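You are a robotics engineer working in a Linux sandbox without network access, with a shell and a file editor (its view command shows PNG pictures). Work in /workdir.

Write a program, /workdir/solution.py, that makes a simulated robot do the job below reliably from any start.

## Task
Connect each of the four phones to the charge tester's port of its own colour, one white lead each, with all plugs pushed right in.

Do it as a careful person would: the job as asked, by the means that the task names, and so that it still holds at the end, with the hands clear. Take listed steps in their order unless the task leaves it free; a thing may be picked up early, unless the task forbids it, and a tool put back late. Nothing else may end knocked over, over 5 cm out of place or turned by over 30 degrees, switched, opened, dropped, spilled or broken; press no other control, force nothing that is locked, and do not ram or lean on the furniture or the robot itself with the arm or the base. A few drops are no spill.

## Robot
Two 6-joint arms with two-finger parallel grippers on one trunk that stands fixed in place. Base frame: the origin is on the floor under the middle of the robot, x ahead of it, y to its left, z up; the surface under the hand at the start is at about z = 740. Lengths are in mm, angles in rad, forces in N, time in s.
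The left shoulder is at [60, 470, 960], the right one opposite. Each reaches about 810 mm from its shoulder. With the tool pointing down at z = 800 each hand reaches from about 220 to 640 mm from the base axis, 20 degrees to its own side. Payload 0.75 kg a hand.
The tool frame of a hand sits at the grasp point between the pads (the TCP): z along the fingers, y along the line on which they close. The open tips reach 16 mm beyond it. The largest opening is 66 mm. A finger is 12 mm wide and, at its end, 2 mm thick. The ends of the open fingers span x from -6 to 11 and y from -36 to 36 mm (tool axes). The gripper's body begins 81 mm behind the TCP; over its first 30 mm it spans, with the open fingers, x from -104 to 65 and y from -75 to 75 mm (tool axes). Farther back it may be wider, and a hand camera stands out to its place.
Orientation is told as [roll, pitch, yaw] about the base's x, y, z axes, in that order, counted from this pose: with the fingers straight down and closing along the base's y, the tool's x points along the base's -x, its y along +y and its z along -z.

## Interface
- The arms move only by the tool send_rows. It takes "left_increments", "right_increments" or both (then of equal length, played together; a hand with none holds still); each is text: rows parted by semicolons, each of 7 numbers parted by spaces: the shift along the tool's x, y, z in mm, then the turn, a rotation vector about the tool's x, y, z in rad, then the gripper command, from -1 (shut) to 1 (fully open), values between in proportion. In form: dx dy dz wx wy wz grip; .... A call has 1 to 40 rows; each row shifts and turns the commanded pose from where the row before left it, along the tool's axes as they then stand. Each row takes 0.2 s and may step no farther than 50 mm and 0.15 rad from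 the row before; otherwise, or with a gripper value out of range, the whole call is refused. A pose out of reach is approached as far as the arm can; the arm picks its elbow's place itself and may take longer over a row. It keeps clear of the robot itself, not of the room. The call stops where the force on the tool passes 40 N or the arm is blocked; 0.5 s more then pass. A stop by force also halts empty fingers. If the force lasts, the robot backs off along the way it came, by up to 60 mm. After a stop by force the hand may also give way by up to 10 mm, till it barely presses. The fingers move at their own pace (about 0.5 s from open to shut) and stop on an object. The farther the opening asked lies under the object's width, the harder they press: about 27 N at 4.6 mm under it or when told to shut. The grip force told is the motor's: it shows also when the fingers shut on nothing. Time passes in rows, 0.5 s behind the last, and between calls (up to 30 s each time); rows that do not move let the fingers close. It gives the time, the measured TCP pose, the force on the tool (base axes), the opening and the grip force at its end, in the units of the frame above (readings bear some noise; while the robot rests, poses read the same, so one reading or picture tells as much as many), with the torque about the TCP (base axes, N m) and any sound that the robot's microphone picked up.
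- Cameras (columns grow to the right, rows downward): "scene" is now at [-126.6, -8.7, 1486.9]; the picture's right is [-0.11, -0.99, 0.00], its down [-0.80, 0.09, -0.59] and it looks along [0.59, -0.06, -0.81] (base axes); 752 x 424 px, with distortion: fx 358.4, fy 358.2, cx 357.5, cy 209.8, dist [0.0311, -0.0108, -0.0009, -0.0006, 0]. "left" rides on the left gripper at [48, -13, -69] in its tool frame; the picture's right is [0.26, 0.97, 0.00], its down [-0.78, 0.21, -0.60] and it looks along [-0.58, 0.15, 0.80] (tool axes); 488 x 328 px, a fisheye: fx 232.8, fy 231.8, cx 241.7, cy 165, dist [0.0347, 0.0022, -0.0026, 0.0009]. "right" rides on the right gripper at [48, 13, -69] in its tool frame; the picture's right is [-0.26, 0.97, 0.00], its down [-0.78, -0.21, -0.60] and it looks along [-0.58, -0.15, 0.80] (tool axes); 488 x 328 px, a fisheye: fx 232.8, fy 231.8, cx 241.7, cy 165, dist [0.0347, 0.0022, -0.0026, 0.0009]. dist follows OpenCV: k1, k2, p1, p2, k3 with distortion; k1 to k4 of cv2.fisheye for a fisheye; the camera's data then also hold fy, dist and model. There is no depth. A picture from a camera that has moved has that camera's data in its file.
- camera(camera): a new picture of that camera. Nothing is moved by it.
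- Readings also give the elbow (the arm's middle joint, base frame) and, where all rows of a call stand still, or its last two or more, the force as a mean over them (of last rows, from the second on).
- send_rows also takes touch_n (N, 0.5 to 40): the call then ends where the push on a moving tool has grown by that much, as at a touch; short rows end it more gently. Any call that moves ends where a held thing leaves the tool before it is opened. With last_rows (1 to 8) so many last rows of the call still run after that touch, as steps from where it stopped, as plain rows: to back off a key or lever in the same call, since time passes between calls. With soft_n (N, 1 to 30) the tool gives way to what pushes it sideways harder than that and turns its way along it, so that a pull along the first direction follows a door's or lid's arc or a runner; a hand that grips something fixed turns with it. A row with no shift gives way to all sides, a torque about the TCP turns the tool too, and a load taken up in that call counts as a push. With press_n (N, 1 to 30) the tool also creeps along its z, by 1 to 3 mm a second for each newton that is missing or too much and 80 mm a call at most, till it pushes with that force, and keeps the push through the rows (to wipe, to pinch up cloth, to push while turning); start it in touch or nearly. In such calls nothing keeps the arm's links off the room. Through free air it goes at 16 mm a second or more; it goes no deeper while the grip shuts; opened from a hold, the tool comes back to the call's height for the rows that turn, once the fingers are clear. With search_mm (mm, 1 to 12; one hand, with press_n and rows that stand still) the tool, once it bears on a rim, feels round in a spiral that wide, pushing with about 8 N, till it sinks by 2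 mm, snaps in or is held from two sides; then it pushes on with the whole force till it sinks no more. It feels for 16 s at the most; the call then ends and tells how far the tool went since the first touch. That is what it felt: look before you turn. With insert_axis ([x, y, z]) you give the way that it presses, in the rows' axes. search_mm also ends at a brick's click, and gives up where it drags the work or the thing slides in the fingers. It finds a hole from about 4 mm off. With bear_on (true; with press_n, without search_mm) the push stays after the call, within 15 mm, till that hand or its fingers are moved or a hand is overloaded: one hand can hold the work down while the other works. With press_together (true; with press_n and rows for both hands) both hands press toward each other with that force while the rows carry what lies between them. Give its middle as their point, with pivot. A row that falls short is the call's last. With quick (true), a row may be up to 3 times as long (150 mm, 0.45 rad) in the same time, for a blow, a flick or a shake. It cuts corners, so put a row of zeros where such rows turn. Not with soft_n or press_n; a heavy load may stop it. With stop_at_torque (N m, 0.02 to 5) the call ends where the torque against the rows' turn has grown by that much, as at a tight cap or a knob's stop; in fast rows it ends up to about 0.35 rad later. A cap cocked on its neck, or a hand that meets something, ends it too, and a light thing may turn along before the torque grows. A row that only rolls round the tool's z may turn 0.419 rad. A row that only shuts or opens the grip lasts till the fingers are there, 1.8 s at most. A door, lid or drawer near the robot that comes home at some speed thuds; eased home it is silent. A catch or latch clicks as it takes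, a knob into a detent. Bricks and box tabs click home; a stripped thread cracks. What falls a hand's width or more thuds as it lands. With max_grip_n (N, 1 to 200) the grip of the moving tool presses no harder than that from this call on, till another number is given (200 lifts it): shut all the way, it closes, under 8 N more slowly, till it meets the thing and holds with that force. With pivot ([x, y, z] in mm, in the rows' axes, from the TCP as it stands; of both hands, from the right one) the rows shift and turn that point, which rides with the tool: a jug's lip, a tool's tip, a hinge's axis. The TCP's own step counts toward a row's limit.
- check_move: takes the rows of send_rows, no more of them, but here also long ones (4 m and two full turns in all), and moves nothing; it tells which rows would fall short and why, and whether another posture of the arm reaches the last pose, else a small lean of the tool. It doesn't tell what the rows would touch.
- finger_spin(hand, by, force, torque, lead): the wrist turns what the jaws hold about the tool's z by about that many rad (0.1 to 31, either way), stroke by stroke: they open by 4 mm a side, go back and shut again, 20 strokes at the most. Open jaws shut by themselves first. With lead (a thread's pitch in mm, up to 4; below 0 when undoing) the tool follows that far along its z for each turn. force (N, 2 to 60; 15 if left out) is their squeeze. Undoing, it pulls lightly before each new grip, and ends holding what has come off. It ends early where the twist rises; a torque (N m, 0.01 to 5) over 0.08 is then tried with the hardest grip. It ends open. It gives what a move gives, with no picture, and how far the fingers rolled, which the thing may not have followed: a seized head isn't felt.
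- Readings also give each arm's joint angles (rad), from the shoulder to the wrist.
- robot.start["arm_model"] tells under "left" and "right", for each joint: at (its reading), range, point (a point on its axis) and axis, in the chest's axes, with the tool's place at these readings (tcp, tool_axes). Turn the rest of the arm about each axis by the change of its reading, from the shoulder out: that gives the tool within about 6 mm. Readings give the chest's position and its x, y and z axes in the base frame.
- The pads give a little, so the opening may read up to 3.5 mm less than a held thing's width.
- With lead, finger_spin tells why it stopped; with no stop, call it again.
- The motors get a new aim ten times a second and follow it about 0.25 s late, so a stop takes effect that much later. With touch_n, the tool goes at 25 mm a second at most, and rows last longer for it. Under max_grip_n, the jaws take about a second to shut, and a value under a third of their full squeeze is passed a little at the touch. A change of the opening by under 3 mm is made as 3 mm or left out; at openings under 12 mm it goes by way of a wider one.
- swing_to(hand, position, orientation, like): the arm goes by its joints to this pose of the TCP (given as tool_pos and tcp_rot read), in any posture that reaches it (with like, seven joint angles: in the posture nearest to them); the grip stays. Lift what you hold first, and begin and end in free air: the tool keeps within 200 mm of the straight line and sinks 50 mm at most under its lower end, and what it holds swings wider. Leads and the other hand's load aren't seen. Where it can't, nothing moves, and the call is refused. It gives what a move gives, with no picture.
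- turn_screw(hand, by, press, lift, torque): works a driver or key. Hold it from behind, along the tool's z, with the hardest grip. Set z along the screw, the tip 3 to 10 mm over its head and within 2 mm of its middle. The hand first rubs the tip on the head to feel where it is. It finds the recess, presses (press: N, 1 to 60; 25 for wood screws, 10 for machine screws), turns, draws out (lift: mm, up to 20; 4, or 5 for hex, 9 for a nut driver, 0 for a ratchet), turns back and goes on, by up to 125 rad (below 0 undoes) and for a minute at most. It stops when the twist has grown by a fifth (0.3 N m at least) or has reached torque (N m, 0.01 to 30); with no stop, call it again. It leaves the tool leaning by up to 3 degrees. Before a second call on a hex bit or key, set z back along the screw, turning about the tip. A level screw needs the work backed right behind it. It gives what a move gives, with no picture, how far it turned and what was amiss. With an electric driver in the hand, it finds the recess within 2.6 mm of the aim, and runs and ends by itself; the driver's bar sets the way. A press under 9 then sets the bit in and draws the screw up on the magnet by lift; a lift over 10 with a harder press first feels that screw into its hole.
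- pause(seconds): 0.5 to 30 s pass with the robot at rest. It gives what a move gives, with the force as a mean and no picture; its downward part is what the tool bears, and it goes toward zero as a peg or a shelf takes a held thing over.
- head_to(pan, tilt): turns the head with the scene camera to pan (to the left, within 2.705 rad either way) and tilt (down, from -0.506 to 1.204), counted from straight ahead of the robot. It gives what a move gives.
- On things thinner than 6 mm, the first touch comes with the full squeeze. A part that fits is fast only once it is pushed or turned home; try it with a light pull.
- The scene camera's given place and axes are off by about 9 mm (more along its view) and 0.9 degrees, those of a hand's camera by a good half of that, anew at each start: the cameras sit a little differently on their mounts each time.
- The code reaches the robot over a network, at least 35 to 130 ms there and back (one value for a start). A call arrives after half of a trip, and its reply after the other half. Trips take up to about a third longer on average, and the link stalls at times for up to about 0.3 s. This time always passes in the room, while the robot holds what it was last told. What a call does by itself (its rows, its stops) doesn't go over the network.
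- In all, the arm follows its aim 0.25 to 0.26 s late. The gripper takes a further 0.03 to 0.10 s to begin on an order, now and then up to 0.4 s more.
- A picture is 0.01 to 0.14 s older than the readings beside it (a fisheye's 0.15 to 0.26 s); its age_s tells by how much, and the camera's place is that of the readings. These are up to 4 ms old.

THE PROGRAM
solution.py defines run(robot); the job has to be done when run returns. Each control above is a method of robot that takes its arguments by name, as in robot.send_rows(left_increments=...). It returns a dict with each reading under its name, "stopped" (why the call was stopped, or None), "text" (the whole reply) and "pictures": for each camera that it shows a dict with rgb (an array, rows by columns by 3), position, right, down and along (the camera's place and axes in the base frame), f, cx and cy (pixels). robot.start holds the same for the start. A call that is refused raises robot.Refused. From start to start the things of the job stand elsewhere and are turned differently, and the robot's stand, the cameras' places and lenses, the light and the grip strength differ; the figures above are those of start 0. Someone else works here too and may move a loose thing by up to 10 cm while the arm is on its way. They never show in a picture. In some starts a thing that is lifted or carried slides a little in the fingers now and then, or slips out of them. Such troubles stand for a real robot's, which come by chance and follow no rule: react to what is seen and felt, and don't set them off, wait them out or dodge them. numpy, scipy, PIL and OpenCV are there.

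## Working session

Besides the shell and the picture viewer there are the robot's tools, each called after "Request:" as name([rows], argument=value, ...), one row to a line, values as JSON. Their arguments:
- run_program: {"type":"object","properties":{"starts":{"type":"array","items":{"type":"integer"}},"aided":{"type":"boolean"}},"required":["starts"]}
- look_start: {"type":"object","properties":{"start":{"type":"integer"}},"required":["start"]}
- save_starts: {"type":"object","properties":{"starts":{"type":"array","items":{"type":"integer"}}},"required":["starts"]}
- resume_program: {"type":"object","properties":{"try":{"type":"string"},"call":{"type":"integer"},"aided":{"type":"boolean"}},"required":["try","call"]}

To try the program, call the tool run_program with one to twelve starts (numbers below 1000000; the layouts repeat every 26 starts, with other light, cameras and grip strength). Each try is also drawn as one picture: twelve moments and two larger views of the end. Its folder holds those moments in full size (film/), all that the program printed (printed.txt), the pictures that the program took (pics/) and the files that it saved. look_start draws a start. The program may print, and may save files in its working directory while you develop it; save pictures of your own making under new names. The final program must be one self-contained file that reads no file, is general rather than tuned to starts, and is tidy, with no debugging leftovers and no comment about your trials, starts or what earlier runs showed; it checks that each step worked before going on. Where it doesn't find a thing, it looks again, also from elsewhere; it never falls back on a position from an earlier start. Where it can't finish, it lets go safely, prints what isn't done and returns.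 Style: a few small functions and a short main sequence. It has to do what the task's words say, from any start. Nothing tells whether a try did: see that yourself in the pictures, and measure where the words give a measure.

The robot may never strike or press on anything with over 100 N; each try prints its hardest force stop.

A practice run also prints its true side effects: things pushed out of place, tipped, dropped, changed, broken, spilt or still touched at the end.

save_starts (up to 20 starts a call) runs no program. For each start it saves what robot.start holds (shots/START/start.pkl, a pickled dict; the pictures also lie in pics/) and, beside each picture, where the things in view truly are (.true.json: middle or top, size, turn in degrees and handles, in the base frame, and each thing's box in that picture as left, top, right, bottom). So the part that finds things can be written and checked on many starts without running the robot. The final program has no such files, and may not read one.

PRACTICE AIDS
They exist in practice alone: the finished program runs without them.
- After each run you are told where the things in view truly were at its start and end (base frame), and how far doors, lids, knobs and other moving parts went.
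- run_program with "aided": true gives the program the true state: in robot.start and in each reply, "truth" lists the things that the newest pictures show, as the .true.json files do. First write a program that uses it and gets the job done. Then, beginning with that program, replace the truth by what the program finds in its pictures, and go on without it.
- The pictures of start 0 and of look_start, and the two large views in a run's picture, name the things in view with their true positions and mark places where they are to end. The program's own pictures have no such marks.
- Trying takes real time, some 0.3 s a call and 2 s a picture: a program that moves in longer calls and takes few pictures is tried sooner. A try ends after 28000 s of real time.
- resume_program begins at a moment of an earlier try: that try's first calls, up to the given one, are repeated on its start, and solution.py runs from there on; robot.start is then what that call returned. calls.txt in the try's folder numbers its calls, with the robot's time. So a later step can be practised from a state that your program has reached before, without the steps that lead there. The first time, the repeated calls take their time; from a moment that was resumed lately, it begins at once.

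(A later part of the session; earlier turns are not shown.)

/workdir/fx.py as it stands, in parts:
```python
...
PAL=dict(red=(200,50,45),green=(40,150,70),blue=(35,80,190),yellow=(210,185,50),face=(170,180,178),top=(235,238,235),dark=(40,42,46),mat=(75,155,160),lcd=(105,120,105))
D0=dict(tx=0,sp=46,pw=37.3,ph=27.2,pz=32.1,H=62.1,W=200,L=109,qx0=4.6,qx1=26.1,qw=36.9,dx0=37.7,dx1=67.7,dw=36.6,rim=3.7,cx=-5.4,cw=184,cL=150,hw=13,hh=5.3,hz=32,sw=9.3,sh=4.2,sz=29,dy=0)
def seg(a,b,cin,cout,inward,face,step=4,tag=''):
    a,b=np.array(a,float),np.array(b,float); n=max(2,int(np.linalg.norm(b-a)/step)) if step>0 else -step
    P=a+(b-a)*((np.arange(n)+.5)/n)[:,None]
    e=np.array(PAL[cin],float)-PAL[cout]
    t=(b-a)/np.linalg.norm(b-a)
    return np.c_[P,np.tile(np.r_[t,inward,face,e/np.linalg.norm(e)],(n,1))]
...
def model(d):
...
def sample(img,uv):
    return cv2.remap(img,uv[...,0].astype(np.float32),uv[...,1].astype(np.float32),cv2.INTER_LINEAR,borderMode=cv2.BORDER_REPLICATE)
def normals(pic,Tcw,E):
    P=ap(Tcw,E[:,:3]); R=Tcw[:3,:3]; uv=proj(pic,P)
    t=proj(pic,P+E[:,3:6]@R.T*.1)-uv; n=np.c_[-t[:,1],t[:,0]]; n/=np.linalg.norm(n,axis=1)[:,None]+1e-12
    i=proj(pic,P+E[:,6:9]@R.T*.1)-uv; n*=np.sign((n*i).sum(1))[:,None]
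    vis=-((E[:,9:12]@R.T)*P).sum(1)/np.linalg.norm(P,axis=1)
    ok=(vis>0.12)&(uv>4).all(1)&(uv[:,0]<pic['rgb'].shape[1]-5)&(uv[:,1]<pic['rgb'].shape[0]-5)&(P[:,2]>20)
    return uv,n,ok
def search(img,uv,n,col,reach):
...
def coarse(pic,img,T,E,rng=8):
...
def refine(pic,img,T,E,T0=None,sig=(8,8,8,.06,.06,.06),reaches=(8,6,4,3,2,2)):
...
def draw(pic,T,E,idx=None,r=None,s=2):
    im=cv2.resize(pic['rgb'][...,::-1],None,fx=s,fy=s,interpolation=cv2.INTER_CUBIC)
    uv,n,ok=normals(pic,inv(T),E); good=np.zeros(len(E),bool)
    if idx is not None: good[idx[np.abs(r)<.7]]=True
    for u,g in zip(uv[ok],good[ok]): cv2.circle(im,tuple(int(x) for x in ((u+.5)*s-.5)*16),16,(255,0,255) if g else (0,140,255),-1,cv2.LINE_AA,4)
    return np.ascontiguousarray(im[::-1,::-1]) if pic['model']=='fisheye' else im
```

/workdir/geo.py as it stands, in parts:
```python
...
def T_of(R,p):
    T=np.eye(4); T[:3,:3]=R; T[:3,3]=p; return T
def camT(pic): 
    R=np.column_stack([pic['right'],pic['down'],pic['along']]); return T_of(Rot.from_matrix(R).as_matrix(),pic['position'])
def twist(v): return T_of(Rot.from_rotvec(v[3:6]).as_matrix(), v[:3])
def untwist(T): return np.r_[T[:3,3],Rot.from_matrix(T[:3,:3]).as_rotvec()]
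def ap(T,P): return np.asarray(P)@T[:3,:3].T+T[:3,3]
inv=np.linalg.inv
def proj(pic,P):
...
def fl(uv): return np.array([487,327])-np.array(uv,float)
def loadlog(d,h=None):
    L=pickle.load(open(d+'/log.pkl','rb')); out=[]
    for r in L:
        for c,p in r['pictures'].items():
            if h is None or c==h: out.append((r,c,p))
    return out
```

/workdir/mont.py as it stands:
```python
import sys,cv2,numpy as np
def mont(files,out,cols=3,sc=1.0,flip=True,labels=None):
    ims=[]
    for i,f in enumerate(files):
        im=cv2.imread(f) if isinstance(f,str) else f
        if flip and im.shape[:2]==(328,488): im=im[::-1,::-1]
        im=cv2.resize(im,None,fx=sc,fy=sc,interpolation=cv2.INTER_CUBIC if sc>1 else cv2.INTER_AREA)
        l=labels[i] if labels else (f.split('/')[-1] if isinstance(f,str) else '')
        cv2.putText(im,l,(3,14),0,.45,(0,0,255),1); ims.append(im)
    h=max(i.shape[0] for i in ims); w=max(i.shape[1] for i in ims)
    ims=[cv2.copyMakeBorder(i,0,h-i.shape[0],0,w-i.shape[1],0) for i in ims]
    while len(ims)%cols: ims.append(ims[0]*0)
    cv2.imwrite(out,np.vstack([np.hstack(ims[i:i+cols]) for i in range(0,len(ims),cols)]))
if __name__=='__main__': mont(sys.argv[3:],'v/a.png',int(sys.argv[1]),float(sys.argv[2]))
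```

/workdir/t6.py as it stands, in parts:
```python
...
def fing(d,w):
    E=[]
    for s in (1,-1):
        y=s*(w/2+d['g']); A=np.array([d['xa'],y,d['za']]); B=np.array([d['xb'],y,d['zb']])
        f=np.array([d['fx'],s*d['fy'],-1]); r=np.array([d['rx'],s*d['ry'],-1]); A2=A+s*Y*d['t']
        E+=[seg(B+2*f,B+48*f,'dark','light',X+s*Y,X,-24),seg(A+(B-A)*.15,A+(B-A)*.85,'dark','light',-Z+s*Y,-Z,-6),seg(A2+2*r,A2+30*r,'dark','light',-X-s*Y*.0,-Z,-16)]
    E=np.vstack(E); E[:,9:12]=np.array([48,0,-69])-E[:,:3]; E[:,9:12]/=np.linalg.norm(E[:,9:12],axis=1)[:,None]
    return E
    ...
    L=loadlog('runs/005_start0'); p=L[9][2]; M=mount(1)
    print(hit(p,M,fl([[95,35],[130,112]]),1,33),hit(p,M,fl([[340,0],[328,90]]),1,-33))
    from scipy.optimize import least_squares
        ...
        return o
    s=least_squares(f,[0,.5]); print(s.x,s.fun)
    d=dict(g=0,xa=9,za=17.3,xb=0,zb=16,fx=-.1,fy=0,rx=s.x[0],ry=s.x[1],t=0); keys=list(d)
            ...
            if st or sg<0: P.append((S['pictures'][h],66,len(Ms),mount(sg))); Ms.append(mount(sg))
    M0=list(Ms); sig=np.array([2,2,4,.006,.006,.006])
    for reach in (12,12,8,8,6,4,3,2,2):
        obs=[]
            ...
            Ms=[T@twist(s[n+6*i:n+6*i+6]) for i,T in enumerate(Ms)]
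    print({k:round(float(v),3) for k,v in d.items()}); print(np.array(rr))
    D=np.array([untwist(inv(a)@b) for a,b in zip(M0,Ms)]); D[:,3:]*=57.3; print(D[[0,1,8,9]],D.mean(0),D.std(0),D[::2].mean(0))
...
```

View /workdir/v/a.png

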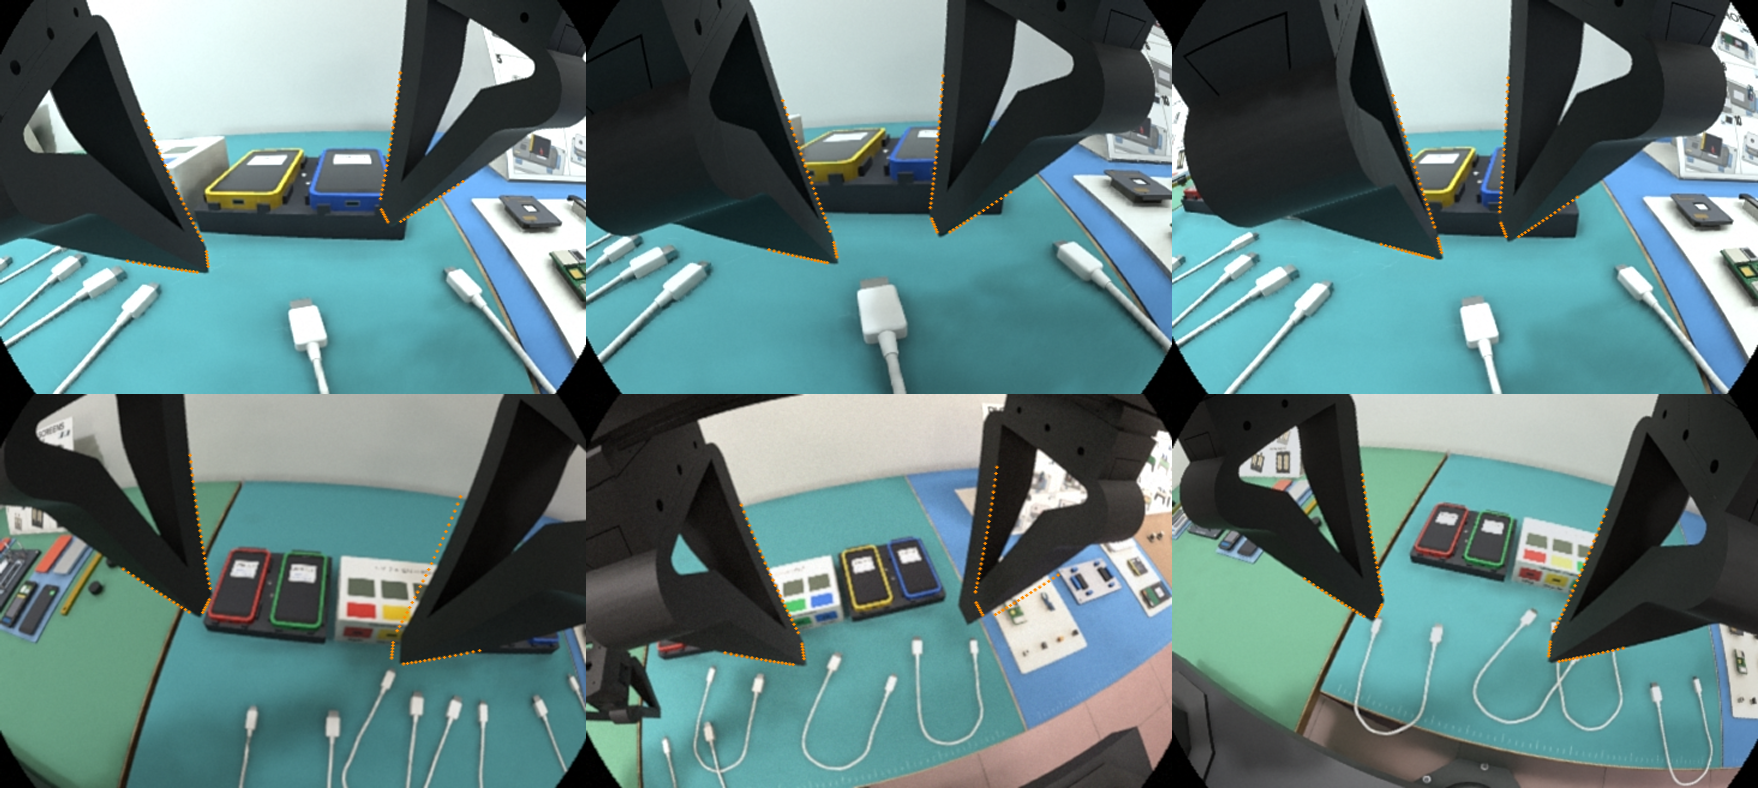

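```bash
cd /workdir; python3 - <<'E'
s=open('t6.py').read()
s=s.replace("""    M0=list(Ms);""","""    for st in (0,4):
        for h,sg in (('right',1),('left',-1)):
            i=0 if (st==0 and sg>0) else 2*st+(sg<0)
            for r,c,p in loadlog(f'runs/006_start{st}',h)[-6:]: P.append((p,46,i,None))
    d.update(xa=10,za=16,xb=0,zb=16,fx=-.25,rx=.2,ry=.42,t=2)
    M0=list(Ms)
    for p,w,i,_ in P[:1]+P[6:57]:
        E=fing(d,w); g=cv2.GaussianBlur(p['rgb'].astype(np.float32),(0,0),1.5); uv,n,ok=normals(p,inv(M0[i]),E)
        G=np.array([(a,b,c) for a in np.arange(-7,7.1,.7) for b in np.arange(-7,7.1,.7) for c in np.arange(-12,12.1,1.5)])
        uv=proj(p,ap(inv(M0[i]),E[:,:3])[None]-G[:,None]); a=(sample(g,uv-2*n)-sample(g,uv+2*n)).mean(2)
        Ms[i]=M0[i]@twist(np.r_[G[np.clip(a,0,40).sum(1).argmax()],0,0,0])
    pass;""").replace("(12,12,8,8,6,4,3,2,2)","(6,6,4,4,3,2,2)").replace("print(np.array(rr))","print(np.array(rr).max(),[len(o[0]) for o in obs])")
s=s.replace("    print(hit(","    #print(hit(").replace("; print(s.x,s.fun)","")
open('t6.py','w').write(s)
E
python3 t6.py
```

```text
{'g': 0.024, 'xa': 8.185, 'za': 17.309, 'xb': -1.546, 'zb': 17.368, 'fx': -0.349, 'fy': 0.096, 'rx': 0.208, 'ry': 0.419, 't': 2.237}
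0.17153834775610977 [82, 71, 73, 66, 66, 61, 87, 92, 90, 91, 91, 92, 91, 89, 91, 92, 90, 90, 91, 91, 92, 92, 90, 92, 85, 91, 92, 92, 91, 92, 91, 92, 87, 92, 90, 91, 89, 91, 91, 91, 90, 92, 88, 91, 91, 90, 87, 79, 81, 85, 89, 91, 91, 92, 90, 89, 86, 78, 74, 90, 80, 71, 84, 79, 83, 86, 77, 73, 87, 77, 83, 70, 70, 72, 81, 80, 81, 83, 77, 80, 82]
[[ 0.9   0.74  0.65  0.2  -0.33  0.32]
 [ 2.26 -1.68  8.72  0.36  0.1   0.43]
 [-2.15  2.45  7.74 -0.25 -0.31 -0.08]
 [ 0.45 -2.58  2.41  0.22  0.71  0.37]] [ 0.67  0.07  0.26 -0.03  0.07  0.06] [2.52 2.68 6.78 0.2  0.22 0.26] [ 0.33  0.55  0.82 -0.02 -0.02 -0.01]
```

View /workdir/v/a.png

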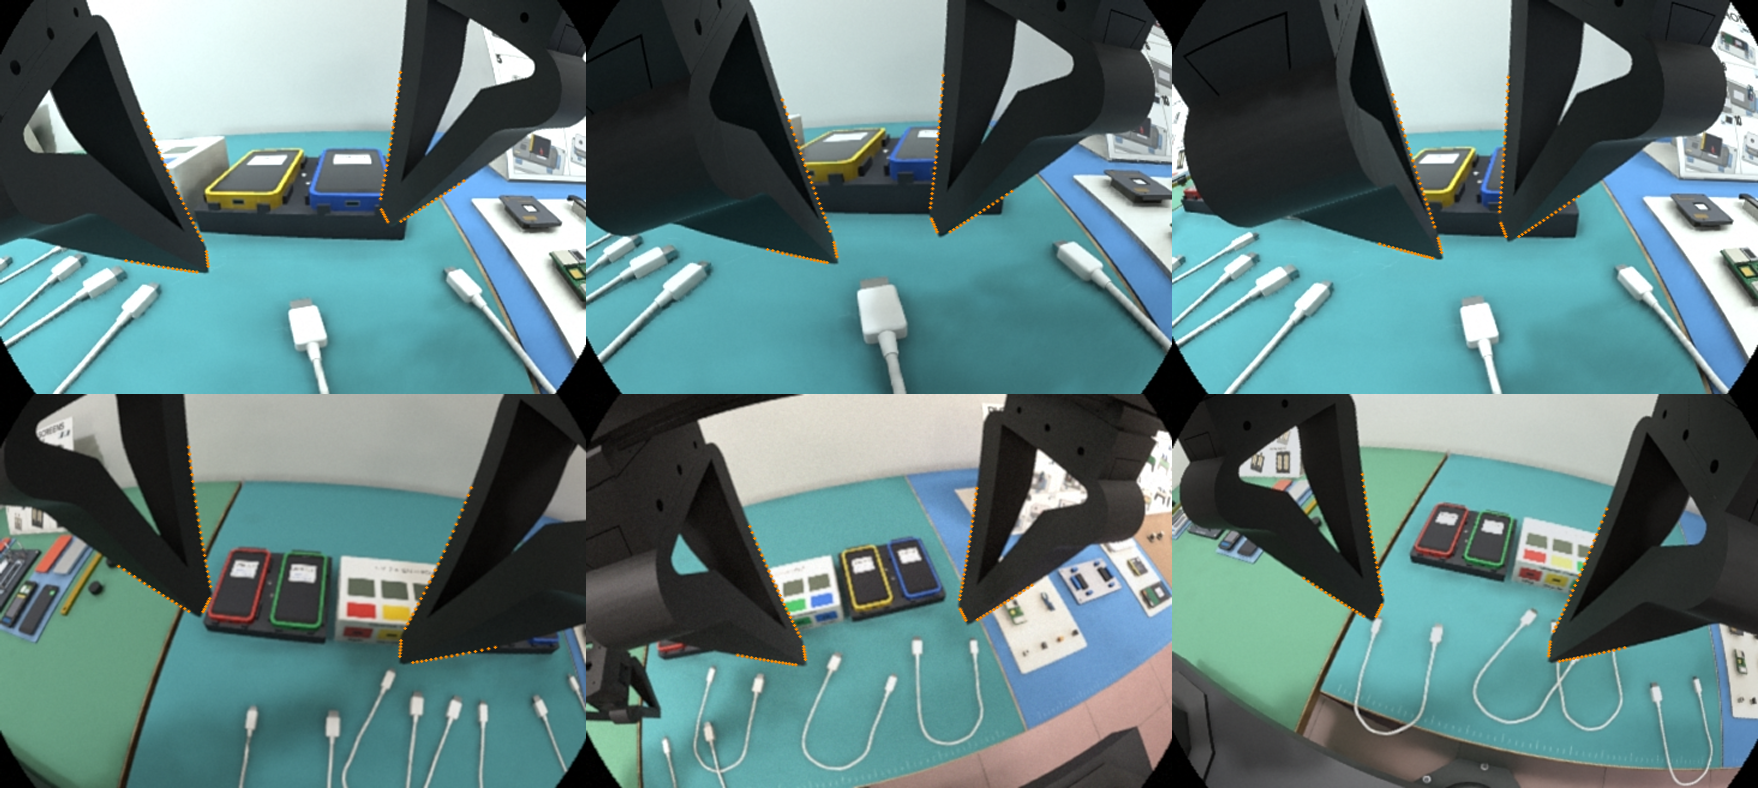

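```bash
cd /workdir; cat > t7.py <<'E'
from fx import *
from mont import mont
import json
F=T_of(np.eye(3),[478,-25,740]); E=model(D0)
PAL['plug']=(230,235,230); PAL['shell']=(135,135,135)
def rbox(c,mid,half,r,n=(8,6,3),cin='plug'):
    out=[]; h=np.array(half)-r; I=np.eye(3)
    for a in range(3):
        i,j=(a+1)%3,(a+2)%3
        for si in(1,-1):
            for sj in (1,-1):
                e=mid+si*h[i]*I[i]+sj*h[j]*I[j]; d=(c-e)*(1-I[a]); D=np.linalg.norm(d); d/=D; t=np.cross(I[a],d)
                nn=max((d*r/D+s*t*np.sqrt(1-(r/D)**2) for s in(1,-1)),key=lambda n:min(n[i]*si,n[j]*sj))
                ok=min(nn[i]*si,nn[j]*sj)>=0
                out.append(seg(e+r*nn-.9*h[a]*I[a],e+r*nn+.9*h[a]*I[a],cin,'mat',-nn,d*(1 if ok else -1),-n[a]))
    return out
def plug(d,c):
    o=rbox(c,np.array([-d['L']/2,0,0]),[d['L']/2,d['W']/2,d['H']/2],d['r'])
    for s in (1,-1):
        o.append(seg([d['S']*.3,s*d['sw']/2,d['sh']/2],[d['S']*.8,s*d['sw']/2,d['sh']/2],'shell','mat',-s*Y,Z,-3))
    o.append(seg([d['S'],-d['sw']*.3,d['sh']/2],[d['S'],d['sw']*.3,d['sh']/2],'shell','mat',-X,Z,-4))
    return np.vstack(o)
if __name__=='__main__':
  pics=[]
  for dd in ('runs/005_start0','runs/004_start0','runs/006_start0'):
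    dl={}
    for r,h,p in loadlog(dd):
        if h=='scene': continue
        im=p['rgb'].astype(np.float32); Tr=camT(p)
        T0=coarse(p,im,inv(F)@Tr,E,10) if h not in dl else inv(F)@Tr@dl[h]
        T,idx,tgt,nn,res,H=refine(p,im,T0,E,sig=(8,8,8,.06,.06,.06) if h not in dl else (1,1,1,.008,.008,.008),reaches=(6,4,3,2,2)); dl[h]=inv(Tr)@F@T
        pics.append((p,im,F@T,(abs(res)<.5).sum()))
  pickle.dump([(p,T,n) for p,im,T,n in pics],open('pics0.pkl','wb'))
  tr=[t for t in json.load(open('shots/0/pics/000_scene.true.json'))['things']]
  for name,d in (('large plug',dict(L=23,W=16,H=9,r=1.8,S=10,sw=12,sh=4.5)),('small plug',dict(L=23,W=12,H=8,r=1.8,S=8,sw=8.5,sh=3.5))):
    keys=list(d); tt=[t for t in tr if t['name']==name]
    Ps=[T_of(Rot.from_euler('z',t['yaw']+90,degrees=True).as_matrix(),[*t['centre'][:2],740+d['H']/2])@twist([11,0,0,0,0,0]) for t in tt]; P0=list(Ps)
    for reach in (6,6,4,4,3,2,2):
        obs=[]
        for k,Pp in enumerate(Ps):
            for p,im,T,n in pics:
                Tc=inv(Pp)@T; c=Tc[:3,3]
                if np.linalg.norm(c)>190 or n<100: continue
                Ep=plug(d,c); uv,nn,ok=normals(p,inv(Tc),Ep); idx=np.where(ok)[0]
                if len(idx)<20: continue
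                off,sc=search(im,uv[idx],nn[idx],Ep[idx,12:15],reach); g=sc>8
                if g.mean()>.7: idx=idx[g]; obs.append((k,p,T,idx,uv[idx]+off[g,None]*nn[idx],nn[idx]))
        for it in range(3):
            n=len(keys); H=np.eye(n+6*4+2*len(obs))*1e-1; b=np.zeros(len(H)); rr=[]
            for k in range(4): H[n+6*k+3,n+6*k+3]+=1e6
            for m,(k,p,T,idx,tgt,nn) in enumerate(obs):
                def f(d,Pp): Tc=inv(Pp)@T; return (proj(p,ap(inv(Tc),plug(d,Tc[:3,3])[idx,:3]))*nn).sum(1)
                u=f(d,Ps[k]); r=(tgt*nn).sum(1)-u; J=np.zeros((len(r),len(H))); rr.append(np.median(abs(r)))
                for j,e in enumerate(np.eye(6)): J[:,n+6*k+j]=(f(d,Ps[k]@twist(e*1e-4))-u)/1e-4
                for j,kk in enumerate(keys): J[:,j]=(f({**d,kk:d[kk]+1e-4},Ps[k])-u)/1e-4
                o=n+24+2*m; J[:,o:o+2]=nn; H[o,o]+=4; H[o+1,o+1]+=4
                wt=1/(1+(r/(reach/3))**2)**2/(reach/3)**2; H+=J.T@(J*wt[:,None]); b+=J.T@(wt*r)
            s=np.linalg.solve(H,b)
            for j,kk in enumerate(keys): d[kk]+=s[j]
            Ps=[T@twist(s[n+6*i:n+6*i+6]) for i,T in enumerate(Ps)]
    print(name,{k:round(float(v),2) for k,v in d.items()},len(obs),np.median(rr))
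    for a,b in zip(P0,Ps): print(untwist(inv(a)@b)*[1,1,1,57,57,57])
    ims=[]
    for k,p,T,idx,tgt,nn in sorted(obs,key=lambda o:np.linalg.norm((inv(Ps[o[0]])@o[2])[:3,3]))[:6]:
        Tc=inv(Ps[k])@T; im=draw(p,Tc,plug(d,Tc[:3,3]),s=4); u=(fl(proj(p,ap(inv(Tc),[-10,0,0])))*4).astype(int)
        ims.append(cv2.copyMakeBorder(im,200,200,200,200,0)[u[1]+30:u[1]+370,u[0]+50:u[0]+350])
    mont(ims,f'v/{name[0]}.png',6)
  mont(['v/l.png','v/s.png'],'v/a.png',1)
E
time python3 t7.py
```

```text
large plug {'L': 23.46, 'W': 15.99, 'H': 8.95, 'r': 1.69, 'S': 8.54, 'sw': 13.29, 'sh': 4.05} 36 0.13534743994647513
[ 0.64  0.13 -0.04  0.   -0.13  0.02]
[ 1.34  0.25  0.07 -0.03 -2.27  0.2 ]
[ 1.06  0.5  -0.34 -0.02  1.99 -0.55]
[ 1.48 -0.09 -0.33 -0.01  0.87 -1.21]
small plug {'L': 23.99, 'W': 12.05, 'H': 8.28, 'r': 2.13, 'S': 6.4, 'sw': 8.67, 'sh': 2.37} 48 0.12770115371905
[ 2.04 -0.62 -1.29  0.    0.95 -0.57]
[ 2.53  0.5  -0.22  0.02  1.34  0.46]
[ 2.96  0.2   0.19 -0.03 -3.96  2.43]
[ 3.73 -0.08 -0.66 -0.01  1.58 -1.39]
real	0m35.961s
user	0m35.773s
sys	0m0.433s
```

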